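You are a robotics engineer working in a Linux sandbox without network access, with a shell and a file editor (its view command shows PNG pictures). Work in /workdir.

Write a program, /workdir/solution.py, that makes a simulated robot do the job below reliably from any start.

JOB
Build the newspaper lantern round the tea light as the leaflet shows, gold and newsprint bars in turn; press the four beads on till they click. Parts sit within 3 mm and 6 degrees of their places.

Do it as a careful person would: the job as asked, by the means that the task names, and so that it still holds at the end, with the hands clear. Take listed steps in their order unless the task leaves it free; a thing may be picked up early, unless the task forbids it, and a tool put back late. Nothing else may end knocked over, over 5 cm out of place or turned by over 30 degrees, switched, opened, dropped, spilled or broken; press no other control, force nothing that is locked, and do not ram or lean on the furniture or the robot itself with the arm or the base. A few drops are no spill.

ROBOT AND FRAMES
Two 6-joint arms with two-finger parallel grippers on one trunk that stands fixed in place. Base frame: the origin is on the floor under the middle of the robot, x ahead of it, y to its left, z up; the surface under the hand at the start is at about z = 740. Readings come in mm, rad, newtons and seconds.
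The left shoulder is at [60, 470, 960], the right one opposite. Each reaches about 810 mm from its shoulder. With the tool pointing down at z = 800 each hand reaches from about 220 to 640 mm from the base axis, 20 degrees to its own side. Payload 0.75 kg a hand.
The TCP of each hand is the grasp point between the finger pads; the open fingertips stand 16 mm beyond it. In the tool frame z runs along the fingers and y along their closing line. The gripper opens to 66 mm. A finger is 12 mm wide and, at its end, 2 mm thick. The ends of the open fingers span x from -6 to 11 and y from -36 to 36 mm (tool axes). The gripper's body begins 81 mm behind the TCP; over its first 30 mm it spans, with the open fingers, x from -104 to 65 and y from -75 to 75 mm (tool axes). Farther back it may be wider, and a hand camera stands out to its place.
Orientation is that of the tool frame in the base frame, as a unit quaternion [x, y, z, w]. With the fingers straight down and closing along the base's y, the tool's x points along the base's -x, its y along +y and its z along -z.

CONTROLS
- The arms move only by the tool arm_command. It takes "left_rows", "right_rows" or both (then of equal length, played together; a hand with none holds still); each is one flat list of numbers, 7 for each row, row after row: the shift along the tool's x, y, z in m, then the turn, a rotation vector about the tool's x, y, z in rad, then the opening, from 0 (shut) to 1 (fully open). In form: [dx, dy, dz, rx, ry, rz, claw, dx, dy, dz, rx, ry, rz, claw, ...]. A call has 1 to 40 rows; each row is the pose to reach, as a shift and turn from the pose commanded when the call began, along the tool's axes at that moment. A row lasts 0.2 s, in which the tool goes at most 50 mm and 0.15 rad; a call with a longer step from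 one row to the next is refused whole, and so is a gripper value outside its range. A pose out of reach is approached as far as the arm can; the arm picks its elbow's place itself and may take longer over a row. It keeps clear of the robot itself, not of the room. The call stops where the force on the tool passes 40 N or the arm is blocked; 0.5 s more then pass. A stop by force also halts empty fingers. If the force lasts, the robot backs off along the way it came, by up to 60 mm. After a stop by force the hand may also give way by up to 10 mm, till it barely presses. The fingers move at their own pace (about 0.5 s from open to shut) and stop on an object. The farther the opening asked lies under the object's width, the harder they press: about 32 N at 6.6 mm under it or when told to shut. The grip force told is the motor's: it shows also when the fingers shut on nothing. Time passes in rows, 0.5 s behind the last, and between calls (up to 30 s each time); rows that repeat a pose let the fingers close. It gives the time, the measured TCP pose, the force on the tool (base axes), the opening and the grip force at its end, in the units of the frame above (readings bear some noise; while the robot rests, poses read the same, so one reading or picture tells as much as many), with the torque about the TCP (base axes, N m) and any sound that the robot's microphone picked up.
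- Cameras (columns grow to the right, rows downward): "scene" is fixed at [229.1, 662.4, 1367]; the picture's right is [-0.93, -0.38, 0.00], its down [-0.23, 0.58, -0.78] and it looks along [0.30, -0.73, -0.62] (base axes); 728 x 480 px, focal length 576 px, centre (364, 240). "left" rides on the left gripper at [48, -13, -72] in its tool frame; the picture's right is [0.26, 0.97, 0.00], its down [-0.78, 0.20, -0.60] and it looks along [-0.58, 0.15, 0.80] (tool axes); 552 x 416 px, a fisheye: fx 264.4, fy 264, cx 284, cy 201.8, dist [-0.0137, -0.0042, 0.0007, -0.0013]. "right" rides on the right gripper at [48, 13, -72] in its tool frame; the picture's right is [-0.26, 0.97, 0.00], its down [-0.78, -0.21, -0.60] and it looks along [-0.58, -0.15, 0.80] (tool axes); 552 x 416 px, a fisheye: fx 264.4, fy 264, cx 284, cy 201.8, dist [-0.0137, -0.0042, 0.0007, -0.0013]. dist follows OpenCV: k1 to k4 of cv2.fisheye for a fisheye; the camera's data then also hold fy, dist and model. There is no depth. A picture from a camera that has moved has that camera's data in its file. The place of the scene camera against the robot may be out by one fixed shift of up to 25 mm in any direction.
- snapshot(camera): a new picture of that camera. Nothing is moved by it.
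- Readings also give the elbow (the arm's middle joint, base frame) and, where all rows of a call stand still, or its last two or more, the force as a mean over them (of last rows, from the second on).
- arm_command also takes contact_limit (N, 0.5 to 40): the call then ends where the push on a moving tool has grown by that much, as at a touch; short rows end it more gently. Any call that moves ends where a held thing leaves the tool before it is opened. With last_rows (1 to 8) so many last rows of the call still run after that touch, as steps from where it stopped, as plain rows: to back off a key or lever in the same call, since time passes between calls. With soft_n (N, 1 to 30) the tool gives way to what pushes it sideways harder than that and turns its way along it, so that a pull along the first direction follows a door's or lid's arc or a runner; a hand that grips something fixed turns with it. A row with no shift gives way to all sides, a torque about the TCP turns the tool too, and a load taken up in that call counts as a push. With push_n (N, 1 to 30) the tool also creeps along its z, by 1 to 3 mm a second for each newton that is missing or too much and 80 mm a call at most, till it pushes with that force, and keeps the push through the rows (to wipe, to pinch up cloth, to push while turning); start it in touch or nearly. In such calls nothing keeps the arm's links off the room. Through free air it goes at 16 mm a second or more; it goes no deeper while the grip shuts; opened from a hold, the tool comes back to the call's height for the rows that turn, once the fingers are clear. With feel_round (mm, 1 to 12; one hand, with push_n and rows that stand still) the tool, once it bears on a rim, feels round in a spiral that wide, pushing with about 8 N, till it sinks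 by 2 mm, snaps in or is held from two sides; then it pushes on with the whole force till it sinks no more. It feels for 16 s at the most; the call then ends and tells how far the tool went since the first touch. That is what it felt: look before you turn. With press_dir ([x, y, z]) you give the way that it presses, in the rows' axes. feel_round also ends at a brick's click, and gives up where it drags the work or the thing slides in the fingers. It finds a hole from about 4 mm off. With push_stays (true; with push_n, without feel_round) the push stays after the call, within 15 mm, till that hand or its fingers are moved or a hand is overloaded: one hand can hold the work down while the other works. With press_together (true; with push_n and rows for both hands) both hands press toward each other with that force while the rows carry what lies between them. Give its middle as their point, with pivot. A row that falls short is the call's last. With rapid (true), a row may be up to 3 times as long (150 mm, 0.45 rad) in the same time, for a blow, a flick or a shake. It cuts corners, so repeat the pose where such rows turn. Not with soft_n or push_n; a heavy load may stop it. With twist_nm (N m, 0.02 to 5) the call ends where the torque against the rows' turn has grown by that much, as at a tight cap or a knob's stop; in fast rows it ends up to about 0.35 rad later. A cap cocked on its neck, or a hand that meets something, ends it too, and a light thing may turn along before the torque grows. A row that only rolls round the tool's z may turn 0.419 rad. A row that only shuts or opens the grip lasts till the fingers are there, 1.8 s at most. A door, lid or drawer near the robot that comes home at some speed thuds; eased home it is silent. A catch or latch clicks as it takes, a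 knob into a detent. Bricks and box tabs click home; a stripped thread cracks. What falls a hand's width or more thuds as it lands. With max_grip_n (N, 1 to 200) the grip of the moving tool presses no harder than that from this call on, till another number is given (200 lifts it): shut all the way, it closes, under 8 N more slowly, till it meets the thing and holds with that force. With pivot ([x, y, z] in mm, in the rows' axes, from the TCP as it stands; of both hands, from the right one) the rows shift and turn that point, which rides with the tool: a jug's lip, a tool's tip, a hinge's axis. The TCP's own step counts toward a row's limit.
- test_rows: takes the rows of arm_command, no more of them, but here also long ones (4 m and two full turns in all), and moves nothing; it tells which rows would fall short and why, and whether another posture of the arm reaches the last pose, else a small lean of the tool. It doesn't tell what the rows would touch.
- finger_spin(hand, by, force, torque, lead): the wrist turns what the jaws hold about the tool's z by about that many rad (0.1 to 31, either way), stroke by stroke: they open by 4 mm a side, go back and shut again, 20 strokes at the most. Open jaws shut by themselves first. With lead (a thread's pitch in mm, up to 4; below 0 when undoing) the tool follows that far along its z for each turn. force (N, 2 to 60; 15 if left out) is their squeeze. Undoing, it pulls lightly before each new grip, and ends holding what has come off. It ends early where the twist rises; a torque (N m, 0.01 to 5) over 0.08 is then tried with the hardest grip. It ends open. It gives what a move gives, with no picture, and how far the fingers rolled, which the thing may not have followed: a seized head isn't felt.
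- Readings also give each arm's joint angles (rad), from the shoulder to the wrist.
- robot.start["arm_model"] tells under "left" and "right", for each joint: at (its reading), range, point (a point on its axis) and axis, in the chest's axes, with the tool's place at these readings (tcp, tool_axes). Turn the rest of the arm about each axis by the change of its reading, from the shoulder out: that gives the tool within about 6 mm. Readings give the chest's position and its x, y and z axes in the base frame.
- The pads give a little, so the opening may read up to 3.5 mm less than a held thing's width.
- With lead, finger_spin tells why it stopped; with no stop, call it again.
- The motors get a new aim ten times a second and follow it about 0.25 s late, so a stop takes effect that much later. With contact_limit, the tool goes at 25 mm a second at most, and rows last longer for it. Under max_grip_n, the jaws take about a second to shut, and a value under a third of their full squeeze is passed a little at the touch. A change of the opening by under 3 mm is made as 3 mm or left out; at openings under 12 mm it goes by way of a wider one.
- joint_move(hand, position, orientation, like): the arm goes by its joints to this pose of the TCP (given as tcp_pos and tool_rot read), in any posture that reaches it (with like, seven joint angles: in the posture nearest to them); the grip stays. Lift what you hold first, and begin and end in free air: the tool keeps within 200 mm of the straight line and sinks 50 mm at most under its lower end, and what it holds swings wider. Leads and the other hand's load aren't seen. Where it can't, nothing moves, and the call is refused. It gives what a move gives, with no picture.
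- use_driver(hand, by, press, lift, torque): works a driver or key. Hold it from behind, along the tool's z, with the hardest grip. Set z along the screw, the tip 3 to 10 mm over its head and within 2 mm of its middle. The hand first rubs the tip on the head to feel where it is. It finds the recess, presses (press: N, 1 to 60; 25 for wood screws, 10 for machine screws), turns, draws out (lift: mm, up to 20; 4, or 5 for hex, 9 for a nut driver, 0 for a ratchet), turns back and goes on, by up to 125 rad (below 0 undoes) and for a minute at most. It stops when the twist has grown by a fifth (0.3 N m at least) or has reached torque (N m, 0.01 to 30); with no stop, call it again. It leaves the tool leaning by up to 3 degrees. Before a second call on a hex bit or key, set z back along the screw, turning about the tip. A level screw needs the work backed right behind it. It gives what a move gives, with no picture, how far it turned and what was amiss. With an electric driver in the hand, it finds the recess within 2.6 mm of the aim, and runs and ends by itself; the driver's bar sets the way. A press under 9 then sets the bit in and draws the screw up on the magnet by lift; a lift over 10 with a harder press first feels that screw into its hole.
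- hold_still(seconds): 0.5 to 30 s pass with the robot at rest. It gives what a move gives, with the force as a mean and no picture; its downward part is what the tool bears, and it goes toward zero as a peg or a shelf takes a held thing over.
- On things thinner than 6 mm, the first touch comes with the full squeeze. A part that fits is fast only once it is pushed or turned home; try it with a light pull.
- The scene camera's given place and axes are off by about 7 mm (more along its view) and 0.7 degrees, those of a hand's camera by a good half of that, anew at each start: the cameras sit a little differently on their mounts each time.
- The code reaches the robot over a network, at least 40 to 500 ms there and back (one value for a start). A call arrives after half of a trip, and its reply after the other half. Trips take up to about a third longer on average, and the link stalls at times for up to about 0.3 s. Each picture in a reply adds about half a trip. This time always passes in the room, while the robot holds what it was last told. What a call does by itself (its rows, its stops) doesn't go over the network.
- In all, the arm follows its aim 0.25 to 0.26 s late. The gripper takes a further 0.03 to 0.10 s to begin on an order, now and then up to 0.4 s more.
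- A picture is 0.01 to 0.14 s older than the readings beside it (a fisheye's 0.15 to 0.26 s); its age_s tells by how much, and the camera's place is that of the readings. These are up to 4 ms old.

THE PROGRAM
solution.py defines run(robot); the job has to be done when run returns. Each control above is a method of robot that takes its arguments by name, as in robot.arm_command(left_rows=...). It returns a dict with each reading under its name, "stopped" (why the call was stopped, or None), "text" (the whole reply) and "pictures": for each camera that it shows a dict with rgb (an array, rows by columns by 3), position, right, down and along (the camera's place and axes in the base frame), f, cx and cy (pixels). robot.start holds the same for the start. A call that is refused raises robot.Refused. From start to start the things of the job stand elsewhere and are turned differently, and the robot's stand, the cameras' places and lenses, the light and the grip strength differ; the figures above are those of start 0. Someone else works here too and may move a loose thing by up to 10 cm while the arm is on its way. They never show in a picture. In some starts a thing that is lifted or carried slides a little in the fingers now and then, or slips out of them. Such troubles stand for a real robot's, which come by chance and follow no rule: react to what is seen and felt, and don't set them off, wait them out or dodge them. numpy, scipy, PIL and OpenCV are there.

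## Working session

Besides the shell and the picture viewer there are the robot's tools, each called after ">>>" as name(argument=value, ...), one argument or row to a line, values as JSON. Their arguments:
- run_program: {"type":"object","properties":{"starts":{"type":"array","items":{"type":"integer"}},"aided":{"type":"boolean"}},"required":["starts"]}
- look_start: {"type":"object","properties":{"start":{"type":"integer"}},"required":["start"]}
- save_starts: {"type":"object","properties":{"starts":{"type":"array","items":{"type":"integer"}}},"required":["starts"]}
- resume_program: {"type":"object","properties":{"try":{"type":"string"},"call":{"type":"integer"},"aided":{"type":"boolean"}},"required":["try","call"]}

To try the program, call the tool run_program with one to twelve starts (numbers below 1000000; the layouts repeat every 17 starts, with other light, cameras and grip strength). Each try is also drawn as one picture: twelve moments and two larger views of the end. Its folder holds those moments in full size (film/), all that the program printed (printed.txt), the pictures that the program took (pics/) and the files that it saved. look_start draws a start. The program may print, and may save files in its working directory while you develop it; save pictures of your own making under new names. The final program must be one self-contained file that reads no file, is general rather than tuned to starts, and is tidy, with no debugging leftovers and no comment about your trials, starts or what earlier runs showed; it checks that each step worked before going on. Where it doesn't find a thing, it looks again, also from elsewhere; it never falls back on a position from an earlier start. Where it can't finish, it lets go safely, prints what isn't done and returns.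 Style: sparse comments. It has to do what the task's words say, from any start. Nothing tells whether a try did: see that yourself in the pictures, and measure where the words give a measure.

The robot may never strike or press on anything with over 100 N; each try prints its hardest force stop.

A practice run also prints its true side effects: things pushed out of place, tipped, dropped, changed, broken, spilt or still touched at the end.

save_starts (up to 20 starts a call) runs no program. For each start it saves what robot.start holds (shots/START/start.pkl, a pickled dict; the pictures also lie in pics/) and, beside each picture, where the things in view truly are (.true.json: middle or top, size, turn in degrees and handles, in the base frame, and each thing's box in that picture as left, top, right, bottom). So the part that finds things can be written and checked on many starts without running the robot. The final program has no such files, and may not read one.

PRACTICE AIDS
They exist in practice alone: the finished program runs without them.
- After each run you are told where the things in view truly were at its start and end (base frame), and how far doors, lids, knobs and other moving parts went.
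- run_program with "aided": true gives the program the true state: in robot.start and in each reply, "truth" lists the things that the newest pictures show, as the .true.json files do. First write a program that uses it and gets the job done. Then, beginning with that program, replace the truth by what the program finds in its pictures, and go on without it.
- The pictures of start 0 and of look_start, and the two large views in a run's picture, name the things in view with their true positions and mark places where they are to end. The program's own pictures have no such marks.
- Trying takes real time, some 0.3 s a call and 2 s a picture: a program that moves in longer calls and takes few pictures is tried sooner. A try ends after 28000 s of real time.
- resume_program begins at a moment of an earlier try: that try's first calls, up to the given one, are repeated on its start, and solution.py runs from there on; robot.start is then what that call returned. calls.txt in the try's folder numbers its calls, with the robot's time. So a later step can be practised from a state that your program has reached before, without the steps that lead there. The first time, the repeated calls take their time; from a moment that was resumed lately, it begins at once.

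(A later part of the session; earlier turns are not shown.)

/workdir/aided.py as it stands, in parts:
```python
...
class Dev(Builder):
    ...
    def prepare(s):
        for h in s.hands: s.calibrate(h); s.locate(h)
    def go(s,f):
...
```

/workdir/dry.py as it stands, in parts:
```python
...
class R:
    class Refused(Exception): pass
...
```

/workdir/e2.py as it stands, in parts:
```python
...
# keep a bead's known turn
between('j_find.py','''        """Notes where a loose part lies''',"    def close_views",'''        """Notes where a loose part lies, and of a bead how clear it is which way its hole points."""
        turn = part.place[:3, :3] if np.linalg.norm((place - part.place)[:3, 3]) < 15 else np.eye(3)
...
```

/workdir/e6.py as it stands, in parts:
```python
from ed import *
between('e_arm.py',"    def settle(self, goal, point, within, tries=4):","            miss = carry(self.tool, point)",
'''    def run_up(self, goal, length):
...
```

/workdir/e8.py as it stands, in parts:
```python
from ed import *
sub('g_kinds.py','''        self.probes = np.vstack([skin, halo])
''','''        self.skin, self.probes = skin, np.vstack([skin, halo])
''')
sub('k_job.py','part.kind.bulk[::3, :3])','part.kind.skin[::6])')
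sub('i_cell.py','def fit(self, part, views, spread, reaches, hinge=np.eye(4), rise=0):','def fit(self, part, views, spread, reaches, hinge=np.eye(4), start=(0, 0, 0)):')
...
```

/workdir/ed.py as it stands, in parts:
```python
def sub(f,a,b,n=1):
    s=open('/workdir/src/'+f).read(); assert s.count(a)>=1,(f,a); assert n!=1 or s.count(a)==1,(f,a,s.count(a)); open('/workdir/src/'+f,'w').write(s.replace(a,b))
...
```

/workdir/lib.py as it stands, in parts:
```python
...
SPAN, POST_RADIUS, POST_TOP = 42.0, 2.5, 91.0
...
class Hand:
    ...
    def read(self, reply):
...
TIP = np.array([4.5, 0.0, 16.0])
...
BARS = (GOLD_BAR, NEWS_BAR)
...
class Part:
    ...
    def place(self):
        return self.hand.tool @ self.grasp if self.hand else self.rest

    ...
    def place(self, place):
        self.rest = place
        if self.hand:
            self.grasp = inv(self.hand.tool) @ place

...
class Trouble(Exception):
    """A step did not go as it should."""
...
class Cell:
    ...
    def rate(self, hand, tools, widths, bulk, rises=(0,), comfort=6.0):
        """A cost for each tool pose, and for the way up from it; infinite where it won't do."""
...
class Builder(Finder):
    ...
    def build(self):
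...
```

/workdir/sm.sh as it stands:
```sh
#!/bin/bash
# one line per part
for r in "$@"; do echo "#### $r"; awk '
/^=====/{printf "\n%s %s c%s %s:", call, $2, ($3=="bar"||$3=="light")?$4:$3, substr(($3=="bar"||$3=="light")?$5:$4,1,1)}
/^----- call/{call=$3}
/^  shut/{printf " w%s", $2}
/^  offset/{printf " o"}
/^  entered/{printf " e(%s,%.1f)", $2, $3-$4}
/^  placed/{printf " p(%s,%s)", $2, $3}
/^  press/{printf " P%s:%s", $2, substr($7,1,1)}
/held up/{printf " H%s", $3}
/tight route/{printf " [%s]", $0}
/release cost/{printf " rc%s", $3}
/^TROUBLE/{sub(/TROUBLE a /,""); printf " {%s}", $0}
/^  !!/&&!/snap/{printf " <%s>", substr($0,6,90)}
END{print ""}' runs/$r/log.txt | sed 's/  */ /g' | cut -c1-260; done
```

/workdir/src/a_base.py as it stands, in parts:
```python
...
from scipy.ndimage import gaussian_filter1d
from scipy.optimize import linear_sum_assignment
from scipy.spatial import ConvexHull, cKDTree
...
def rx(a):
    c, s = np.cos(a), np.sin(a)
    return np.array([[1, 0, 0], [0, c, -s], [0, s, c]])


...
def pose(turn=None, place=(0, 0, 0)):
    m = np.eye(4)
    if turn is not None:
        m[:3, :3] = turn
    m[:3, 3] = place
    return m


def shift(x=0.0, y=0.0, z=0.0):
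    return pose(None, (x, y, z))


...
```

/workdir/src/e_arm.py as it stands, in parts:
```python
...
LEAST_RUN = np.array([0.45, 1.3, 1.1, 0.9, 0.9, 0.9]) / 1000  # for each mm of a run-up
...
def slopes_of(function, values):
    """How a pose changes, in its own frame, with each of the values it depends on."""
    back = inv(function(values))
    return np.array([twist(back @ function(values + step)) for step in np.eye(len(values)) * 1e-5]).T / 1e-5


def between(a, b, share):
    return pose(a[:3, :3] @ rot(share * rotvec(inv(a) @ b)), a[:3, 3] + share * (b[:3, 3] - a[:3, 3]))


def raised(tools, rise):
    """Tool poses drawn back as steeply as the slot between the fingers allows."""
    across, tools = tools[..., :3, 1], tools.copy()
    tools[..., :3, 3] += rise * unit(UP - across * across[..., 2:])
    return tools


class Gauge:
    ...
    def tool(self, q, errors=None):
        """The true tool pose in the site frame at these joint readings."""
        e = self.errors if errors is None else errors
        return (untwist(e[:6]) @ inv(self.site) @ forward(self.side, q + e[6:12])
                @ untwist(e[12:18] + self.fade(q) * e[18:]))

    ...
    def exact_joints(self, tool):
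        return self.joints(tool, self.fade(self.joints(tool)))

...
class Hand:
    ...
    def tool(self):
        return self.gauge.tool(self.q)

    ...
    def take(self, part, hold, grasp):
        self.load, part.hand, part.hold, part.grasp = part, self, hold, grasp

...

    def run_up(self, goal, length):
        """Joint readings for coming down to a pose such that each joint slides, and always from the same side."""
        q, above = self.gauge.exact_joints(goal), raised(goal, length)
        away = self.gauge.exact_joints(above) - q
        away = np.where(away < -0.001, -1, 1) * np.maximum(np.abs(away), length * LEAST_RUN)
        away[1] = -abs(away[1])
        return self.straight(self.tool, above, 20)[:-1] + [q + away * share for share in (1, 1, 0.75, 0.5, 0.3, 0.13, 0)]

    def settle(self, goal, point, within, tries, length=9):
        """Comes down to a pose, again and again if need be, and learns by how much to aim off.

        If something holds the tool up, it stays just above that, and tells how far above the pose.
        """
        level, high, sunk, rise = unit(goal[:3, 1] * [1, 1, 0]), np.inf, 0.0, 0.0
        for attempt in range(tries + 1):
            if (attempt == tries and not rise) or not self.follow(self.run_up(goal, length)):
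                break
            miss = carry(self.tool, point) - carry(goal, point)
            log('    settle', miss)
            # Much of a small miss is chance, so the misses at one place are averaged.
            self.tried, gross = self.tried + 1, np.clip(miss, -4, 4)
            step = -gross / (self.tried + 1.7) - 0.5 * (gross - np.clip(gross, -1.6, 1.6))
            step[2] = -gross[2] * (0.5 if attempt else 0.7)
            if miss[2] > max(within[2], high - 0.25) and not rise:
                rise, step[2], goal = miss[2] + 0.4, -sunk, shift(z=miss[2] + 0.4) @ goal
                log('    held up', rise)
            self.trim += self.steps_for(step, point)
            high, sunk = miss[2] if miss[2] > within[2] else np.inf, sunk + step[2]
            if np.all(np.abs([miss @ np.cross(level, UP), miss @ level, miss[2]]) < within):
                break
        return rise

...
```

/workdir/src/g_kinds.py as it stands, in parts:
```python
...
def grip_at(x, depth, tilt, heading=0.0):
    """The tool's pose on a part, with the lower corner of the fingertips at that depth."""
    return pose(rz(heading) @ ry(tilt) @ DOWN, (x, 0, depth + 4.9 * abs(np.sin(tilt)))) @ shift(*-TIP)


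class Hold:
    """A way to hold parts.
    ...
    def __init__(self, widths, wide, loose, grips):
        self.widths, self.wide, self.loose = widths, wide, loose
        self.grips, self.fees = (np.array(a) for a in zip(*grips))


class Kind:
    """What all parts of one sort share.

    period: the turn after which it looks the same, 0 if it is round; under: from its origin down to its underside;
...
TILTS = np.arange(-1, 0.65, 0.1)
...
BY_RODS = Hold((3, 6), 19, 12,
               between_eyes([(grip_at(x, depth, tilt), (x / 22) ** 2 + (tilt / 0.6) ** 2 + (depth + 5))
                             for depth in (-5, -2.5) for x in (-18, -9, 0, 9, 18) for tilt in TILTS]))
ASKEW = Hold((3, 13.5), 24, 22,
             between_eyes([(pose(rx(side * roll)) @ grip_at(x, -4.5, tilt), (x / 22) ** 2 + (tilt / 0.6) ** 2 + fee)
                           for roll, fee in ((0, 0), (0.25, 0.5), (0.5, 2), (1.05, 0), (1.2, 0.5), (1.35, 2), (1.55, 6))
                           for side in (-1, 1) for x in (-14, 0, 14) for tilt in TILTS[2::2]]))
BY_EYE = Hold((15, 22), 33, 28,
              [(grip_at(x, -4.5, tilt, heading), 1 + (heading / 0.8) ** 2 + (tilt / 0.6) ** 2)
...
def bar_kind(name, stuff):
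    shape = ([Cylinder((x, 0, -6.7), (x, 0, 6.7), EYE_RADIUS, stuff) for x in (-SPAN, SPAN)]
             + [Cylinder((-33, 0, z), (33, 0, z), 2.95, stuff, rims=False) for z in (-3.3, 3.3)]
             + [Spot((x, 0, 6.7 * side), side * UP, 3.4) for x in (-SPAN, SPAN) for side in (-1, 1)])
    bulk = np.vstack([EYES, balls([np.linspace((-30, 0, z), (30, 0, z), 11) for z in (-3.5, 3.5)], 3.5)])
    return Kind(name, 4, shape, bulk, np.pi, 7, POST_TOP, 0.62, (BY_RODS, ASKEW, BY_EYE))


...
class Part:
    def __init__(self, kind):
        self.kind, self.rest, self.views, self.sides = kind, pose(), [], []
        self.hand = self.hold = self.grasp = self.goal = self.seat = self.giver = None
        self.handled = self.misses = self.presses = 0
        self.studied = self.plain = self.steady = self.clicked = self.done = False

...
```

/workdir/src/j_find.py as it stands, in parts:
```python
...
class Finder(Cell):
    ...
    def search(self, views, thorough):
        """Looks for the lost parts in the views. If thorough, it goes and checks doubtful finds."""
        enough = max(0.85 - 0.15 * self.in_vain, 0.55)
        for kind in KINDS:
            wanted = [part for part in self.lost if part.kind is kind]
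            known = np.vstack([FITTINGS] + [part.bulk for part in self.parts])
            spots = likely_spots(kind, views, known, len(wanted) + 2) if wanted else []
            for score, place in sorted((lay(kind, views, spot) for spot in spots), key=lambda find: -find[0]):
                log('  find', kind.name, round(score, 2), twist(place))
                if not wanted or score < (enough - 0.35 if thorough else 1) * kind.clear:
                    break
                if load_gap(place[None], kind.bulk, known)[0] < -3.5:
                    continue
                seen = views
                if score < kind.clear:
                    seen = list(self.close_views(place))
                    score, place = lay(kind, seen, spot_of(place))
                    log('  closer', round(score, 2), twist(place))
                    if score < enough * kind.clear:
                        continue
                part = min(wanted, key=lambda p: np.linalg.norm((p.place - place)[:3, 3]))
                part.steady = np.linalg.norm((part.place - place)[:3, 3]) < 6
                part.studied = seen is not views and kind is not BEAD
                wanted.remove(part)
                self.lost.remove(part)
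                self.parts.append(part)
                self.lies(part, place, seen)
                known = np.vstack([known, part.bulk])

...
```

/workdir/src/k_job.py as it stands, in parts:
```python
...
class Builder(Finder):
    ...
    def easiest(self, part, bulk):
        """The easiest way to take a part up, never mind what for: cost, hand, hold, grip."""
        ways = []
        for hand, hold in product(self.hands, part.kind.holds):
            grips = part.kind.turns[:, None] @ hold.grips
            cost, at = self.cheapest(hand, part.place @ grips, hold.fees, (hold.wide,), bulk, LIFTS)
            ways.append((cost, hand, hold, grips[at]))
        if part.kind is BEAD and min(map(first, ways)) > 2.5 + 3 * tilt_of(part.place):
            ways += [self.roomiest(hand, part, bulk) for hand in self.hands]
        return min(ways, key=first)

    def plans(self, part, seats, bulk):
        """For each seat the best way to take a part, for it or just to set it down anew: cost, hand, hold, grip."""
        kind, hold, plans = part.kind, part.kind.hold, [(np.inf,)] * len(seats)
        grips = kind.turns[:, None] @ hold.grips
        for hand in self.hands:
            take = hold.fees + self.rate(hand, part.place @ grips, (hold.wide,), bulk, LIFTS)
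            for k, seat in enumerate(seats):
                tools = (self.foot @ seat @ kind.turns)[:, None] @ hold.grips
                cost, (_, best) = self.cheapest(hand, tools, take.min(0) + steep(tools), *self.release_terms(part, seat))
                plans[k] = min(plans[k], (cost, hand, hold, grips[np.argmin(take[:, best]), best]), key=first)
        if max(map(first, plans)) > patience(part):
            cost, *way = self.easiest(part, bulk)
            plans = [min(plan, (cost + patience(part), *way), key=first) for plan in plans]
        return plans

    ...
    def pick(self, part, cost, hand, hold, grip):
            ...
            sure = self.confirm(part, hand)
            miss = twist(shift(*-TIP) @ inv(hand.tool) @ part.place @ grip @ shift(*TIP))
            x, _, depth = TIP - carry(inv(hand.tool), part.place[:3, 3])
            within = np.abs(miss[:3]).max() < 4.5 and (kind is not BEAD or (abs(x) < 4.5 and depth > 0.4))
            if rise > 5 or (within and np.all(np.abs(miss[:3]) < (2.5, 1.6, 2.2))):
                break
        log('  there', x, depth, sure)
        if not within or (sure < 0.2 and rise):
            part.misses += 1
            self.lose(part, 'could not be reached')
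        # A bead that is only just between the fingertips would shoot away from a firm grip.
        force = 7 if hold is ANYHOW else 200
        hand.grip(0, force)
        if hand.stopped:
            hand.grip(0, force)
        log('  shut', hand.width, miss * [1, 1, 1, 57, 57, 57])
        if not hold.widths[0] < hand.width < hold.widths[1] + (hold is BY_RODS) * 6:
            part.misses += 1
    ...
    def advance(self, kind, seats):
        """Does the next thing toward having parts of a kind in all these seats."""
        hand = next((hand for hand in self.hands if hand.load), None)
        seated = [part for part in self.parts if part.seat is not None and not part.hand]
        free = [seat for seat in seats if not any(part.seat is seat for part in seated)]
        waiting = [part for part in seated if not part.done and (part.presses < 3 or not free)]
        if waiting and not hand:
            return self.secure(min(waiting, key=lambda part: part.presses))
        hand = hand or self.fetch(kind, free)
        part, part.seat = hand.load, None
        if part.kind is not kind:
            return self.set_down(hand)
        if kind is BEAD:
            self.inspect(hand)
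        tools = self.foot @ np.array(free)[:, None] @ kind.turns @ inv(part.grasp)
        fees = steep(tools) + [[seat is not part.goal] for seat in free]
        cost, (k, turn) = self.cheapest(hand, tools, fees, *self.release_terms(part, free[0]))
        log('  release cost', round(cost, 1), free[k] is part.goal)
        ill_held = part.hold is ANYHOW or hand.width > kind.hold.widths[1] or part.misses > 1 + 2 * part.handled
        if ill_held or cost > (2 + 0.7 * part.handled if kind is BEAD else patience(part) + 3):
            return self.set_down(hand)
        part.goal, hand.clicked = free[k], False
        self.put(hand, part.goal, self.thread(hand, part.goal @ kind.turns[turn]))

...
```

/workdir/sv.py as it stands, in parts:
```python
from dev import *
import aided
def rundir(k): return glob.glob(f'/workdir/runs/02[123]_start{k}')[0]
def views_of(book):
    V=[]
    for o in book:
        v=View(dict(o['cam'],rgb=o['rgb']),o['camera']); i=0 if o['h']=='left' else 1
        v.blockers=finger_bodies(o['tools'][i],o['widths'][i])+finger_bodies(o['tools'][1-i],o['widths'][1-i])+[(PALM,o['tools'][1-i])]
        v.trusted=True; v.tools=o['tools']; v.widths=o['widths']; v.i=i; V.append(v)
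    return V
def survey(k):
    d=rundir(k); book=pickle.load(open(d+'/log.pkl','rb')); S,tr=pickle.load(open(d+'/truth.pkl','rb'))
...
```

```bash
cd /workdir; cat > e9.py <<'E'
from ed import *
sub('a_base.py','import linear_sum_assignment','import linear_sum_assignment, nnls')
between('e_arm.py','    def run_up(','    def settle(','''    def run_up(self, goal, length):
        """Joint readings for coming straight down to a pose such that each joint slides, and always from the same side."""
        q, above, ways = self.gauge.exact_joints(goal), raised(goal, length), []
        straight, least = self.gauge.exact_joints(above) - q, length * LEAST_RUN
        slopes = slopes_of(lambda j: self.gauge.tool(j) @ shift(*TIP), q) * np.array([1, 1, 1, 50, 50, 50])[:, None]
        for side in (-1, 1):
            sides = np.r_[side, -1, np.where(straight[2:] < -0.001, -1, 1)]
            extra, slant = nnls(slopes * sides, slopes @ (straight - sides * least))
            ways.append((slant, sides * (least + extra)))
        away = min(ways, key=first)[1]
        return self.straight(self.tool, above, 20)[:-1] + [q + away * share for share in (1, 1, 0.75, 0.5, 0.3, 0.13, 0)]

''')
sub('e_arm.py','self.load, part.hand, part.hold, part.grasp = part, self, hold, grasp','self.load, part.hand, part.hold, part.grasp, part.fumbles = part, self, hold, grasp, 0')
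sub('g_kinds.py','self.handled = self.misses = self.presses = 0','self.handled = self.misses = self.fumbles = self.presses = 0')
sub('g_kinds.py','''        self.grips, self.fees = (np.array(a) for a in zip(*grips))
''','''        self.grips, self.fees = (np.array(a) for a in zip(*grips))

    def fees_for(self, part):
        """After a miss the costs are shuffled a little, so that the next try is a different one."""
        return self.fees + min(part.misses, 2) * np.random.default_rng(part.misses).random(len(self.fees))
''')
sub('g_kinds.py','BY_EYE = Hold(','''NARROWLY = Hold(ASKEW.widths, 20, 22, zip(ASKEW.grips, ASKEW.fees + 2))
BY_FACES = Hold((10.5, 15), 24, 22,
                [(pose(rx(roll)) @ grip_at(x, depth, tilt), 6 + (tilt / 0.6) ** 2 + depth / 3)
                 for roll in (-1.57, 1.57) for x in (-SPAN, SPAN) for depth in (1, 4) for tilt in TILTS[2::2]])
BY_EYE = Hold(''')
sub('g_kinds.py','(BY_RODS, ASKEW, BY_EYE)','(BY_RODS, ASKEW, BY_EYE, NARROWLY, BY_FACES)')
sub('k_job.py','part.place @ grips, hold.fees, (hold.wide,)','part.place @ grips, hold.fees_for(part), (hold.wide,)')
sub('k_job.py','take = hold.fees + self.rate(','take = hold.fees_for(part) + self.rate(')
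sub('k_job.py','''            part.misses += 1
            raise Trouble(f'a {part.kind.name} is not as''','''            part.fumbles += 1
            raise Trouble(f'a {part.kind.name} is not as''')
sub('k_job.py','''        part.misses += 1
        raise Trouble(f'a {kind.name} does not go''','''        part.misses, part.fumbles = part.misses + 1, part.fumbles + 1
        raise Trouble(f'a {kind.name} does not go''')
sub('k_job.py','or part.misses > 1 + 2 * part.handled','or part.fumbles > 1')
sub('j_find.py','part.steady = np.linalg.norm((part.place - place)[:3, 3]) < 6','part.steady = score < kind.clear or np.linalg.norm((part.place - place)[:3, 3]) < 6')
E
python e9.py; python build.py; grep -n "HOLDS" *.py | head; cat dry.py | head -70
```

```text
aided.py:25:HOLDS=[h for k in KINDS for h in k.holds]+[ANYHOW]
aided.py:29:        if isinstance(o,Hold): return ('h',HOLDS.index(o))
aided.py:36:    def persistent_load(s,p): return {'k':lambda:BYNAME[p[1]],'h':lambda:HOLDS[p[1]],'r':lambda:s.robot,'v':lambda:None,'s':lambda:SEATS[p[1]]}[p[0]]()
# kinematic dry run of the planner on detected layouts
from sv import *
import sys,time,lib,traceback
from aided import flog,LOG
class R:
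    class Refused(Exception): pass
class H(Hand):
    def jump(s,q): s.q=s.aim=q; s.synced=True
    def follow(s,path,**k):
        b=s.cell; Q=np.vstack([s.q,path]); u=np.linspace(0,len(Q)-1,3*len(Q)-2); Q=np.array([np.interp(u,np.arange(len(Q)),c) for c in Q.T]).T
        T=np.array([s.gauge.tool(q) for q in Q]); name=[f.name for f in traceback.extract_stack() if f.filename.endswith('lib.py')]
        if name[-1] in('travel','park') or 'draw_back' in name or (name[-2:]==['pick','line']):
            bulk=b.bulk(); g=b.gap(s,T,s.width if s.load else s.opening,bulk)
            if not s.load and s.opening!=s.width:
                for w in np.linspace(s.width,s.opening,4)[:3]: g[:13]=np.minimum(g[:13],b.gap(s,T[:13],w,bulk))
            if s.load: g=np.minimum(g,load_gap(T@s.load.grasp,s.load.kind.bulk,bulk))
            a=b.apart(s,Q,b.arm_bulk(b.other(s),b.other(s).q))
            if g.min()<min(7,g[0]-1.5,g[-1]-1.5) or g[6:].min(initial=9)<1 or a.min()<3: print('  AUDIT',name[-3:],'gap %.1f ends %.1f %.1f arm %.1f'%(g.min(),g[0],g[-1],a.min()),twist(T[np.argmin(g)]))
        s.go(path); return True
    def go(s,path): s.q=s.aim=path[-1]; s.stopped=None; s.width=s.expect if s.load else s.opening; return True
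    def send(s,aims,**k): s.clicked=True; return True
    def grip(s,o,f=0): s.opening=o; s.width=o or s.expect
class Dry(Builder):
    def look(s,h,*a): 
        class V: camera=h.tool@h.mount
        return V
    def confirm(s,p,h): return 1
    def study(s,p): p.studied=True; list(s.close_views(p.place,4 if p.kind is BEAD else 2))
    def fit(s,b,V,*a):
        class F:
            place=b.place; cover=1; count=50
            def hole_signs(turn=np.eye(3)):
                hole=-b.place[:3,2]
                return np.exp(50*(NORMALS@(hole@turn)-1))*(unit(V[0].camera[:3,3]-b.place[:3,3])@hole>0.4)
        return F
    def measure(s,h): pass
    def pick(s,part,c,hand,hold,grip):
        hand.expect=np.mean(hold.widths) if hold is not ASKEW else 4.8+7*np.sqrt(1-grip[1,1]**2)*(abs(grip[1,1])<0.9)
        super().pick(part,c,hand,hold,grip); hand.width=hand.expect
    def secure(s,p):
        if p.kind is BEAD: s.press(p,0,14)
        p.done=True
    def survey(s):
        s.stale=False; p=s.lost.pop(); s.parts.append(p); P=p.place
        if p.kind is not BEAD: p.place=resting(p.kind,spot_of(P)[None],0)[0]
        elif P[2,2]>0.8: p.place=shift(*P[:2,3],7)
def quiet(*a):
    if (a[0]=='=====' and (a[2]>4.9 or a[4])) or (a[0]=='  release cost' and a[1]>3) or a[0] in('  set down','  tight route') or (a[0]=='TROUBLE' and 'set down' not in str(a[1])): flog(*a[:6])
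for k in map(int,sys.argv[1:]):
    V,T=survey(k); r=R(); r.start=pickle.load(open(f'shots/{k}/start.pkl','rb')); S,_=pickle.load(open(rundir(k)+'/truth.pkl','rb'))
    GOLD_BAR.clear=0.45; b=Builder(r); LOG[0]=None; b.close_views=lambda p,n=2:V; t=time.time(); b.in_vain=2; b.search(V,True); LOG[0]=sys.stdout
    print('#### layout',k,len(b.parts),[(round(np.degrees(np.arccos(p.place[2,2]))),min((x for x in T if x[0] is BEAD),key=lambda x:np.linalg.norm(x[1][:3,3]-p.place[:3,3]))[2]) for p in b.parts if p.kind is BEAD],'%.0fs'%(time.time()-t))
    b.__class__=Dry; del b.close_views; b.lost=[]
    for h in b.hands: h.__class__=H; h.cell=b; h.gauge=Gauge(h.side,S)
    lib.log=quiet; t=time.time()
    try: b.build()
    except Trouble as e: print('GAVE UP',e)
    print('%.0fs'%(time.time()-t)); lib.log=flog
```

```bash
cd /workdir; (OMP_NUM_THREADS=1 timeout 400 python dry.py 12 2 > d1.txt 2>&1 &) ; OMP_NUM_THREADS=1 timeout 400 python dry.py 9 13 > d2.txt 2>&1; sleep 15; cut -c1-170 d1.txt d2.txt
```

```text
#### layout 12 14 [(0, 0), (0, 0), (0, 0), (0, 0)] 15s
===== newsprint bar 10.8 left 3 [ 58.3  293.2   -2.     0.04   2.2    2.2 ]
  release cost inf True
  set down 4.9 [-95.   175.    13.01   0.28   0.33   1.95]
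46s
#### layout 2 14 [(0, 0), (0, 0), (0, 0), (160, 155)] 18s
===== gold bar 5.9 right 0 [-114.    -11.1     7.     -0.      0.      1.47]
===== bead 14.7 right 0 [ 102.72 -299.08   -3.18   -2.79    0.15   -0.  ]
  release cost inf True
  set down 11.6 [ -95.   -100.      8.7    -1.8     0.49    1.9 ]
40s
#### layout 9 14 [(0, 0), (0, 0), (0, 0), (0, 0)] 17s
  tight route [ 2.   -2.11]
===== newsprint bar 8.1 right 1 [-106.3  -301.5    -2.      1.57    0.03    0.03]
  release cost inf True
  set down 4.3 [ -70.   -200.     13.84    0.1    -0.39   -2.43]
61s
#### layout 13 14 [(0, 0), (0, 0), (0, 0), (0, 0)] 14s
===== gold bar 5.5 right 0 [ -58.8  -194.      7.     -0.      0.      0.04]
===== newsprint bar 8.0 right 1 [  69.1  -304.3    -2.      1.57   -0.01   -0.01]
  release cost inf False
  set down 5.2 [ -70.   -150.     13.25    0.36    0.21    1.03]
===== newsprint bar 8.6 left 2 [ 64.8  116.     7.    -0.     0.     0.28]
  release cost inf True
  set down 1.3 [  5.  150.    7.    0.   -0.    0.3]
38s
```

```bash
cd /workdir; cat > x_faces.py <<'E'
import sys; sys.path.insert(0,'/workdir')
from aided import *
CAP=3900
class X(Dev):
    def advance(s,kind,seats):
        if time.time()-s.t0>CAP: raise s.robot.Refused('cap')
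        super().advance(kind,seats)
    def easiest(s,part,bulk):
        keep=part.kind.holds
        if part.kind in BARS and abs(part.place[2,2])<0.4 and not part.handled and part.misses<2: part.kind.holds=(BY_FACES,)
        try: return super().easiest(part,bulk)
        finally: part.kind.holds=keep
def run(robot):
    b=X(robot)
    def job(): b.prepare(); b.build()
    b.go(job)
E
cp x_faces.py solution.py
```

```text
(no output)
```

>>> run_program(
  starts=[114,103,104,110],
  aided=true,
)

```text
start 114: the program ran to its end; ended at 1425 s after 635 calls; force stops 0; side effects: none; picture: runs/037_start114/film.png
truly, at the start (base frame, mm): battery tea light middle [377.0, 84.0, 770.0], turned -82.0 degrees; gold bar middle [373.0, -27.0, 759.0], turned 93.0 degrees; gold bar middle [307.0, -264.0, 758.0], turned 94.0 degrees; newsprint bar middle [549.0, -21.0, 759.0], turned 81.0 degrees; newsprint bar middle [488.0, -164.0, 759.0], turned 56.0 degrees; gold bar middle [356.0, 264.0, 758.0], turned 142.0 degrees; gold bar middle [329.0, -50.0, 759.0], turned 85.0 degrees; newsprint bar middle [517.0, 284.0, 750.0], turned 179.0 degrees; newsprint bar middle [413.0, -299.0, 756.0], turned -122.0 degrees; bangle crown middle [496.0, 141.0, 756.0], turned 6.0 degrees; top bead middle [494.0, -302.0, 748.0], turned -29.0 degrees; top bead middle [354.0, -300.0, 748.0], turned 116.0 degrees; top bead middle [399.0, -127.0, 760.0], turned -123.0 degrees; top bead middle [548.0, -286.0, 760.0], turned -104.0 degrees; lantern foot middle [458.0, -10.0, 797.0], turned -90.0 degrees; blue work board middle [438.0, -10.0, 751.0], turned -90.0 degrees
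truly, at the end (base frame, mm): battery tea light middle [458.0, -10.0, 788.0], turned -21.0 degrees; gold bar middle [416.0, -10.0, 777.0], turned -90.0 degrees; gold bar middle [499.0, -10.0, 805.0], turned -90.0 degrees; newsprint bar middle [457.0, 32.0, 791.0], turned 0.0 degrees; newsprint bar middle [457.0, -52.0, 791.0], turned 0.0 degrees; gold bar middle [416.0, -10.0, 805.0], turned -90.0 degrees; gold bar middle [499.0, -10.0, 777.0], turned -90.0 degrees; newsprint bar middle [458.0, 32.0, 819.0], turned -180.0 degrees; newsprint bar middle [458.0, -52.0, 819.0], turned 0.0 degrees; bangle crown middle [458.0, -10.0, 830.0], turned 90.0 degrees; top bead middle [416.0, -52.0, 843.0], turned -141.0 degrees; top bead middle [500.0, 32.0, 843.0], turned 37.0 degrees; top bead middle [500.0, -52.0, 843.0], turned 176.0 degrees; top bead middle [416.0, 32.0, 843.0], turned -59.0 degrees
END ok sim 1425 real 2911 ['newsprint bar was set down @298']

start 103: the program ran to its end; ended at 1448 s after 641 calls; force stops 0; side effects: none; picture: runs/037_start103/film.png
truly, at the start (base frame, mm): battery tea light middle [556.0, -286.0, 770.0], turned 99.0 degrees; gold bar middle [363.0, 45.0, 759.0], turned 0.0 degrees; gold bar middle [363.0, -265.0, 759.0], turned 0.0 degrees; newsprint bar middle [305.0, -56.0, 759.0], turned 87.0 degrees; newsprint bar middle [551.0, -186.0, 759.0], turned -108.0 degrees; gold bar middle [363.0, 145.0, 759.0], turned 0.0 degrees; gold bar middle [348.0, -182.0, 759.0], turned 46.0 degrees; newsprint bar middle [404.0, 208.0, 759.0], turned 8.0 degrees; newsprint bar middle [346.0, -312.0, 759.0], turned -178.0 degrees; bangle crown middle [525.0, 126.0, 756.0], turned 3.0 degrees; top bead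 middle [418.0, 82.0, 760.0], turned -53.0 degrees; top bead middle [509.0, -324.0, 760.0], turned 16.0 degrees; top bead middle [566.0, -376.0, 748.0], turned -6.0 degrees; top bead middle [587.0, -83.0, 748.0], turned -126.0 degrees; lantern foot middle [458.0, -60.0, 797.0], turned -90.0 degrees; blue work board middle [438.0, -60.0, 751.0], turned -90.0 degrees
truly, at the end (base frame, mm): battery tea light middle [457.0, -61.0, 788.0], turned 129.0 degrees; gold bar middle [499.0, -61.0, 777.0], turned 90.0 degrees; gold bar middle [500.0, -60.0, 805.0], turned -90.0 degrees; newsprint bar middle [457.0, -101.0, 819.0], turned 0.0 degrees; newsprint bar middle [457.0, -101.0, 791.0], turned 180.0 degrees; gold bar middle [415.0, -59.0, 805.0], turned 90.0 degrees; gold bar middle [415.0, -60.0, 777.0], turned 90.0 degrees; newsprint bar middle [458.0, -18.0, 819.0], turned 180.0 degrees; newsprint bar middle [458.0, -19.0, 791.0], turned 0.0 degrees; bangle crown middle [457.0, -60.0, 830.0], turned -1.0 degrees; top bead middle [416.0, -18.0, 843.0], turned -99.0 degrees; top bead middle [415.0, -102.0, 843.0], turned 57.0 degrees; top bead middle [499.0, -102.0, 843.0], turned 91.0 degrees; top bead middle [500.0, -18.0, 843.0], turned -156.0 degrees; lantern foot middle [458.0, -60.0, 797.0], turned -90.0 degrees; blue work board middle [438.0, -60.0, 751.0], turned -90.0 degrees
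END ok sim 1448 real 2618 ['bead was set down @447', 'bead was set down @517', 'bead was set down @541', 'bead was set down @573']

start 104: the program ran to its end; ended at 1450 s after 620 calls; force stops 0; side effects: none; picture: runs/037_start104/film.png
truly, at the start (base frame, mm): battery tea light middle [516.0, -111.0, 770.0], turned 99.0 degrees; gold bar middle [395.0, -21.0, 759.0], turned 84.0 degrees; gold bar middle [453.0, -222.0, 759.0], turned -20.0 degrees; newsprint bar middle [413.0, 145.0, 759.0], turned 0.0 degrees; newsprint bar middle [413.0, -165.0, 759.0], turned 0.0 degrees; gold bar middle [536.0, 283.0, 755.0], turned 141.0 degrees; gold bar middle [413.0, -115.0, 759.0], turned 0.0 degrees; newsprint bar middle [374.0, 235.0, 759.0], turned -59.0 degrees; newsprint bar middle [435.0, -288.0, 759.0], turned 167.0 degrees; bangle crown middle [569.0, 131.0, 756.0], turned 167.0 degrees; top bead middle [610.0, -308.0, 748.0], turned -139.0 degrees; top bead middle [596.0, -134.0, 760.0], turned 33.0 degrees; top bead middle [619.0, -211.0, 760.0], turned -10.0 degrees; top bead middle [585.0, -222.0, 760.0], turned 170.0 degrees; lantern foot middle [508.0, -10.0, 797.0], turned -90.0 degrees; blue work board middle [488.0, -10.0, 751.0], turned -90.0 degrees
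truly, at the end (base frame, mm): battery tea light middle [509.0, -9.0, 788.0], turned 25.0 degrees; gold bar middle [467.0, -9.0, 805.0], turned 90.0 degrees; gold bar middle [550.0, -9.0, 805.0], turned -90.0 degrees; newsprint bar middle [508.0, 33.0, 819.0], turned 180.0 degrees; gold bar middle [467.0, -9.0, 777.0], turned -90.0 degrees; gold bar middle [551.0, -9.0, 777.0], turned 90.0 degrees; newsprint bar middle [508.0, 33.0, 791.0], turned 180.0 degrees; newsprint bar middle [509.0, -51.0, 791.0], turned 0.0 degrees; bangle crown middle [509.0, -9.0, 830.0], turned 180.0 degrees; top bead middle [550.0, 33.0, 843.0], turned -63.0 degrees; top bead middle [466.0, 33.0, 843.0], turned -61.0 degrees
END ok sim 1450 real 2565 ['bead was set down @413', 'bead was set down @487', 'bead was set down @525', 'bead was set down @559']

start 110: the program ran to its end; ended at 1230 s after 584 calls; force stops 0; side effects: none; picture: runs/037_start110/film.png
truly, at the start (base frame, mm): battery tea light middle [568.0, -209.0, 770.0], turned -47.0 degrees; gold bar middle [363.0, 95.0, 759.0], turned 0.0 degrees; gold bar middle [363.0, -215.0, 759.0], turned 0.0 degrees; newsprint bar middle [381.0, 156.0, 759.0], turned -173.0 degrees; newsprint bar middle [363.0, -165.0, 759.0], turned 0.0 degrees; gold bar middle [384.0, 202.0, 759.0], turned -4.0 degrees; gold bar middle [365.0, -105.0, 759.0], turned 167.0 degrees; newsprint bar middle [333.0, -9.0, 759.0], turned -46.0 degrees; newsprint bar middle [554.0, -298.0, 747.0], turned -176.0 degrees; bangle crown middle [529.0, 163.0, 756.0], turned 86.0 degrees; top bead middle [471.0, -275.0, 760.0], turned -148.0 degrees; top bead middle [431.0, -255.0, 760.0], turned -67.0 degrees; top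 bead middle [372.0, -260.0, 760.0], turned -163.0 degrees; top bead middle [602.0, -43.0, 748.0], turned -30.0 degrees; lantern foot middle [458.0, -10.0, 797.0], turned -90.0 degrees; blue work board middle [438.0, -10.0, 751.0], turned -90.0 degrees
truly, at the end (base frame, mm): battery tea light middle [458.0, -11.0, 788.0], turned -34.0 degrees; gold bar middle [416.0, -11.0, 777.0], turned 90.0 degrees; gold bar middle [500.0, -11.0, 777.0], turned -90.0 degrees; newsprint bar middle [458.0, 31.0, 791.0], turned 0.0 degrees; newsprint bar middle [457.0, -53.0, 791.0], turned -180.0 degrees; gold bar middle [416.0, -11.0, 805.0], turned 90.0 degrees; gold bar middle [500.0, -11.0, 805.0], turned -90.0 degrees; newsprint bar middle [457.0, -53.0, 819.0], turned 0.0 degrees; newsprint bar middle [457.0, 31.0, 819.0], turned 0.0 degrees; bangle crown middle [458.0, -11.0, 830.0], turned 90.0 degrees; top bead middle [500.0, -52.0, 843.0], turned 99.0 degrees; top bead middle [416.0, -53.0, 843.0], turned -71.0 degrees; top bead middle [416.0, 31.0, 843.0], turned -71.0 degrees; top bead middle [500.0, 32.0, 843.0], turned 115.0 degrees
END ok sim 1230 real 2589 ['newsprint bar was set down @263', 'bead was set down @501', 'bead was set down @528']
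```

```bash
cd /workdir; ./sm.sh 037_start114 037_start103 037_start104 037_start110 | cut -c1-200
```

```text
#### 037_start114

28 tea c0.9 l: w35.9 rc0.8 o o e(0.84,-3.9) p(0.74,-0.75)
60 gold c0.6 r: w5.1 rc0.3 o e(0.81,-8.0) p(1.01,0.24)
86 gold c2.9 r: w5.1 rc1.5 o e(1.45,-3.3) p(1.23,-0.01)
117 newsprint c0.2 r: w5.1 rc0.1 o e(0.7,-8.5) p(0.54,0.89)
142 newsprint c4.7 r: w5.1 rc1.0 o e(2.66,-1.1) e(0.91,-14.5) p(1.8,2.25)
170 gold c2.4 l: H2.06 w5.1 rc0.1 o e(2.45,-12.5) p(1.6,0.55)
199 gold c2.6 r: w5.1 rc0.9 o o e(1.73,-2.4) e(0.96,-12.5) p(1.54,-0.46)
243 newsprint c0.7 r: w5.1 rc0.2 H3.0 o o e(1.72,-2.2) e(0.84,-12.4) p(0.9,0.67)
281 newsprint c15.2 l: H2.11 w13.3 rcinf {newsprint bar was set down}
304 newsprint c0.6 l: w5.1 rc0.0 o e(0.68,-9.4) p(0.81,1.68)
327 crown c2.4 l: w3.2 rc0.7 o e(0.46,-7.8) p(0.36,0.6)
352 bead c0.7 r: w16.1 rc0.6 o o o e(3.78,-0.2) e(0.74,-6.1) p(0.52,2.09) P0:T
431 bead c0.7 r: w16.6 rc0.0 o e(4.57,-0.4) {bead does not go into its place} rc0.3 o e(0.75,-5.5) p(0.26,3.27) P0:T
488 bead c0.5 r: w16.6 rc0.0 o e(4.99,-1.3) {bead does not go into its place} rc0.4 o e(0.93,-0.7) e(1.13,-6.0) p(0.98,2.7) P0:T
577 bead c2.2 r: w16.3 rc0.9 o e(0.59,-5.4) p(0.3,3.53) P0:T
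#### 037_start103

24 tea c0.2 r: w35.8 rc0.8 o o e(1.0,-2.7) p(0.61,-0.36)
65 gold c0.1 r: w4.8 rc0.0 o e(0.94,-9.0) p(1.37,0.88)
90 gold c1.4 r: w4.8 rc0.7 o e(0.67,-5.5) p(0.5,0.4)
121 newsprint c0.1 r: w4.8 rc0.0 o e(0.14,-10.9) p(0.59,0.87)
144 newsprint c1.0 r: w4.8 rc0.6 o e(0.76,-10.1) p(0.74,1.25)
173 gold c0.7 r: w4.8 rc0.4 o e(1.38,-9.7) p(1.48,0.13)
197 gold c1.6 l: w4.8 rc0.8 o e(0.58,-10.5) p(1.31,1.16)
221 newsprint c0.8 r: w4.8 rc0.0 o e(0.88,-9.4) p(1.03,1.54)
254 newsprint c2.3 l: w4.8 rc0.4 o e(1.16,-8.6) p(1.33,1.14)
284 crown c3.5 l: w3.2 rc1.1 o e(0.56,-9.2) p(0.73,1.59)
313 bead c0.4 r: w16.6 rc0.0 o e(1.07,-2.7) p(0.4,2.95) P0:T
362 bead c0.6 l: w16.4 rc0.4 o e(0.19,-6.3) p(0.08,2.64) P0:T
423 bead c11.9 r: w16.6 rc0.0 {bead was set down}
452 bead c0.9 r: w16.2 rc0.3 o e(0.69,-5.3) p(0.31,3.03) P0:T
503 bead c12.8 r: w16.8 rcinf {bead was set down}
522 bead c19.3 r: [ tight route [ -3.13 100.34]] w16.4 rcinf {bead was set down}
546 bead c23.2 r: w16.4 rcinf {bead was set down}
578 bead c0.8 r: w16.0 rc0.5 o e(0.71,-3.1) p(0.17,2.87) P0:T
#### 037_start104

24 tea c1.5 r: w35.6 rc0.6 o e(1.05,-1.7) p(0.6,1.98)
48 gold c1.7 l: w4.8 rc1.0 o e(0.9,-9.2) p(0.86,-0.07)
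76 gold c4.8 r: w4.8 rc2.1 o e(0.53,-11.7) p(0.75,0.45)
100 newsprint c1.2 r: w4.8 rc0.7 o e(1.14,-10.2) p(1.0,1.13)
127 newsprint c1.6 l: w4.8 rc1.1 o e(0.95,-9.0) p(0.56,0.03)
156 gold c1.6 l: w4.8 rc0.6 o e(0.57,-8.6) p(1.34,0.57)
181 gold c5.0 r: w4.8 rc2.0 o e(0.41,-9.0) p(1.12,1.12)
207 newsprint c0.7 r: w4.8 rc0.2 o o e(1.2,-10.0) p(0.66,1.26)
234 newsprint c0.9 l: w4.8 rc0.3 o e(0.8,-9.6) p(1.05,1.36)
259 crown c3.0 l: w3.0 rc0.6 o e(1.16,-8.0) p(1.02,2.09)
286 bead c0.5 r: w16.6 rc0.7 o e(0.66,-2.0) e(0.11,-6.4) p(0.76,2.98) P0:T
337 bead c1.1 r: w16.4 rc2.0 o e(2.18,-3.3) p(0.31,3.24) P0:T
395 bead c1.2 r: w16.2 rc2.0 {bead was set down}
419 bead c0.7 l: w16.4 rc0.9 o e(0.15,-3.9) p(0.42,2.67) H3.67 P0:T
470 bead c14.2 r: w16.4 rcinf {bead was set down}
493 bead c15.9 r: w16.0 rcinf {bead was set down}
530 bead c1.3 l: w16.4 rcinf {bead was set down}
564 bead c1.3 l: w16.6 rc0.5 o e(0.52,-5.3) p(0.15,3.23) P0:T
#### 037_start110

24 tea c0.6 r: w35.5 rc0.3 o o e(2.44,-3.7) p(0.95,-1.11)
53 gold c0.8 l: w5.1 rc0.4 o e(0.47,-8.9) p(0.63,-0.07)
79 gold c1.8 r: w5.1 rc1.1 o e(0.69,-10.7) p(0.66,0.05)
103 newsprint c0.3 r: w5.1 rc0.2 o e(1.5,2.0) e(1.34,-7.0) p(0.87,1.98)
131 newsprint c0.6 l: w5.1 rc0.4 o e(1.6,-8.3) p(0.92,0.43)
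156 gold c0.4 l: w5.1 rc0.3 o e(0.45,-8.6) p(0.58,1.13)
182 gold c1.8 r: w5.1 rc0.9 o e(0.72,-7.1) p(0.68,0.53)
207 newsprint c0.4 r: w5.1 rc0.2 o o e(0.87,-10.1) p(0.92,1.15)
243 newsprint c8.1 r: w16.8 rcinf {newsprint bar was set down}
268 newsprint c0.4 l: w4.3 rc0.0 o e(1.42,-7.7) p(0.98,0.81)
293 crown c2.3 l: w3.1 rc0.6 o e(1.23,-7.5) p(1.05,0.76)
324 bead c0.4 r: w16.4 rc0.1 o e(1.79,0.4) e(2.37,-0.1) e(1.52,-6.3) p(0.97,2.64) P0:T
376 bead c0.7 r: w16.0 rc0.5 o e(0.46,-3.9) p(0.24,2.96) P0:T
429 bead c0.8 r: w16.4 rc1.1 o e(1.13,-4.0) p(0.3,3.5) P0:T
481 bead c20.5 r: w17.2 rcinf {bead was set down}
506 bead c19.6 r: w16.8 rcinf {bead was set down}
533 bead c1.6 l: w16.0 rc0.2 o e(0.72,-1.0) e(0.21,-6.0) p(0.31,3.02) P0:T
```

View /workdir/runs/037_start104/film.png

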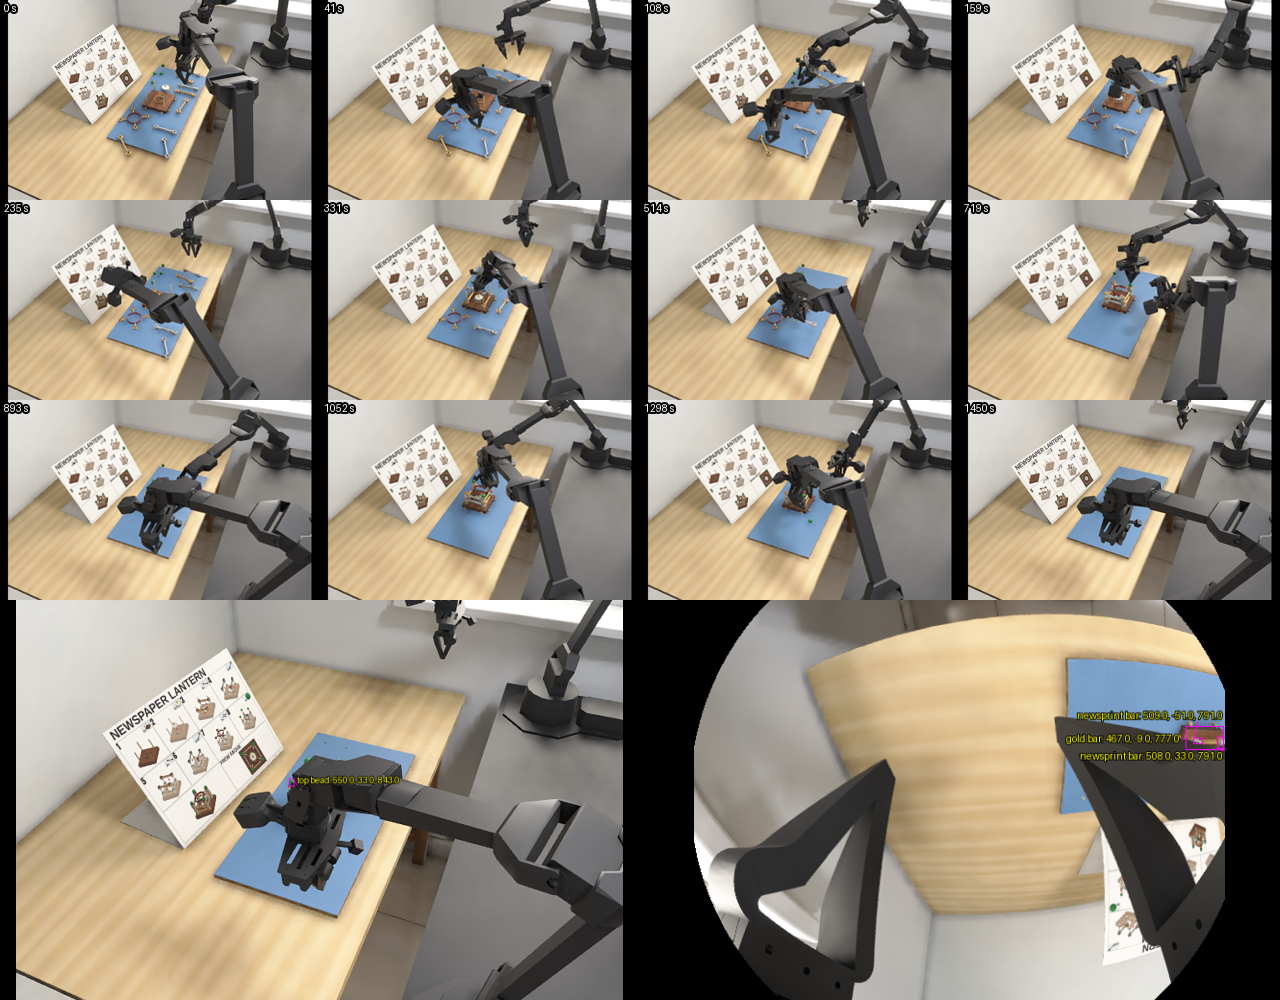

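```bash
cd /workdir; cat > t69.py <<'E'
import re,sys,numpy as np
np.set_printoptions(precision=2,suppress=True)
for run in sys.argv[1:]:
    L=open(f'runs/{run}/log.txt').read().split('\n'); F=[];R=[];prev=False;E=[];last=None
    for l in L:
        if l.startswith('    settle'):
            v=np.array(l.split('[')[1].split(']')[0].split(),float); (R if prev else F).append(v); prev=True
        else: prev=False
        if l.startswith('  offset'): last=float(l.split('[')[1].split()[0])
        if l.startswith('  entered') and last is not None: E.append((last,float(l.split()[1]))); last=None
    F,R,E=map(np.array,(F,R,E)); print(run,len(F),'first',np.sqrt((F**2).mean(0)),len(R),'next',np.sqrt((R**2).mean(0)),'offset,entered',E.mean(0))
E
python t69.py 035_start85 035_start95 035_start100 035_start101 036_start91 036_start94 036_start96 036_start97 037_start114 037_start103 037_start104 037_start110; cat lg.sh; ./lg.sh 037_start114 431 462 'settle|offset|entered|foot|TRUE|look|vantage' | cut -c1-190 | tail -42
```

```text
035_start85 37 first [0.84 0.61 1.38] 32 next [0.59 0.6  1.09] offset,entered [1.13 0.84]
035_start95 36 first [1.21 0.58 1.15] 24 next [0.8  0.45 0.62] offset,entered [1.1  0.85]
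035_start100 46 first [0.83 0.71 1.15] 39 next [0.72 0.63 0.99] offset,entered [1.25 0.71]
035_start101 38 first [1.07 0.89 1.35] 40 next [0.82 0.74 0.93] offset,entered [0.99 1.03]
036_start91 47 first [0.92 0.92 1.46] 39 next [1.08 0.94 1.53] offset,entered [1.2  0.99]
036_start94 77 first [1.24 2.26 3.57] 62 next [1.23 2.37 4.42] offset,entered [1.05 1.11]
036_start96 44 first [1.   0.93 1.37] 42 next [0.89 0.95 1.12] offset,entered [1.52 1.77]
036_start97 45 first [0.85 0.74 1.39] 30 next [0.88 0.75 1.49] offset,entered [1.16 1.19]
037_start114 58 first [1.08 1.04 1.48] 68 next [0.8  0.94 1.43] offset,entered [1.24 1.82]
037_start103 51 first [1.1 0.7 1.2] 40 next [0.74 0.71 1.33] offset,entered [1.41 0.77]
037_start104 47 first [0.62 0.67 1.17] 22 next [0.71 0.84 1.27] offset,entered [1.17 0.87]
037_start110 44 first [0.9  0.58 1.11] 35 next [0.82 0.68 1.44] offset,entered [1.23 1.11]
#!/bin/bash
# lg.sh run [from to]: condensed log
awk -v a=${2:-0} -v b=${3:-99999} '/^----- call/{n=$3} /call [0-9]+$/{n=$NF} {if(n>=a&&n<=b)print}' runs/$1/log.txt | grep -E "${4:-^-----|=====|shut|entered|placed|TROUBLE|hole in|release cost|set down|press|!!|study|lose|confirm|closer}" | sed 's/  */ /g' | cut -c1-170
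 look right [-0.52 0.13 -0.21 -0.01 -0.07 0. ] 0.96 89
 [ 90.36 -276.58 7.68] TRUE [ 90. -276. 8.] yaw -104 tilt 0 call 434
 settle [ 1.26 1.95 -0.26]
 settle [-0.78 0.35 0.17]
 look right [ 0. -0.04 0. 0. -0. -0. ] 0.94 97
 [ 90.54 -276.85 7.57] TRUE [ 90. -276. 8.] yaw -104 tilt 0 call 438
 look right [ 0.27 -0.08 -0. 0.02 -0.01 0. ] 0.96 96
 [ 91.92 -275.67 54.08] TRUE [ 92. -275. 54.] yaw -104 tilt 0 call 441
 vantage left 1.99 [ 0.68 0.6 2.22 2.39 1.28 -2.14]
 look left [-0.11 0.07 -0.32 -0.11 0.08 -0.01] 0.98 63
 [-106.32 2.99 131.1 ] TRUE [-106. 1. 130.] yaw -164 tilt 88 call 444
 vantage left 1.58 [0.36 0.82 1.24 1.12 1.54 1.07]
 look left [-0.01 -0.09 0.27 -0.01 0.06 -0.08] 0.97 136
 look right [-0.34 0.49 -0.12 0.05 0.05 0. ] 0.94 141
 [-41.29 44.47 111.98] TRUE [-41. 45. 112.] yaw -14 tilt 3 call 449
 foot [-0.27 -0.19 -0.08 0. 0.01 0.03] part [-41.29 44.47 111.98 0.09 -0.01 59.75]
 settle [0.7 1.22 0.89]
 settle [0.2 0.33 1.52]
 settle [-0.27 0.65 -1.28]
 look left [ 0.04 -0.11 0.07 0.01 -0.01 -0.02] 0.92 120
 look right [-0.2 0.26 0.02 0.03 -0. 0.03] 0.95 147
 [-42.08 41.98 98.79] TRUE [-42. 42. 98.] yaw -14 tilt 3 call 454
 foot [-0.02 -0.16 -0.06 0. 0. -0.06] part [-42.08 41.98 98.79 0.11 0.1 60.03]
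 offset [0.14 9.84] moved [ 0.37 0.34 -0.19]
 look left [ 0.04 -0.06 -0. 0. 0. -0.01] 0.93 116
 look right [-0.01 0.11 -0.02 0.01 0.04 -0.02] 0.93 129
 [-37.5 42.63 97.51] TRUE [-37. 43. 97.] yaw -24 tilt 22 call 457
 foot [-0.06 -0.19 -0.04 0. 0. -0.07] part [-37.5 42.63 97.51 0.14 -0.73 59.54]
 entered 4.57 8.55 9.0
 look right [-0.11 -0.07 0.12 0.03 0. 0.02] 0.94 137
 [-38.91 45.31 110.81] TRUE [-38. 45. 110.] yaw -24 tilt 23 call 459
 vantage left 2.16 [ 0.68 0.6 2.22 2.39 1.28 -2.14]
 look left [-0.25 0.05 -0.31 -0.09 0.02 0.03] 0.98 63
 [-107.18 3.9 130.53] TRUE [-107. 2. 129.] yaw 180 tilt 112 call 462
 vantage left 3.59 [0.47 0.76 1.05 0.83 1.52 1.9 ]
 look left [-0.05 -0.02 -0.07 -0.13 0.06 -0.09] 0.96 171
 look right [-0.3 0.55 0.2 0.07 0.07 0.06] 0.93 122
```

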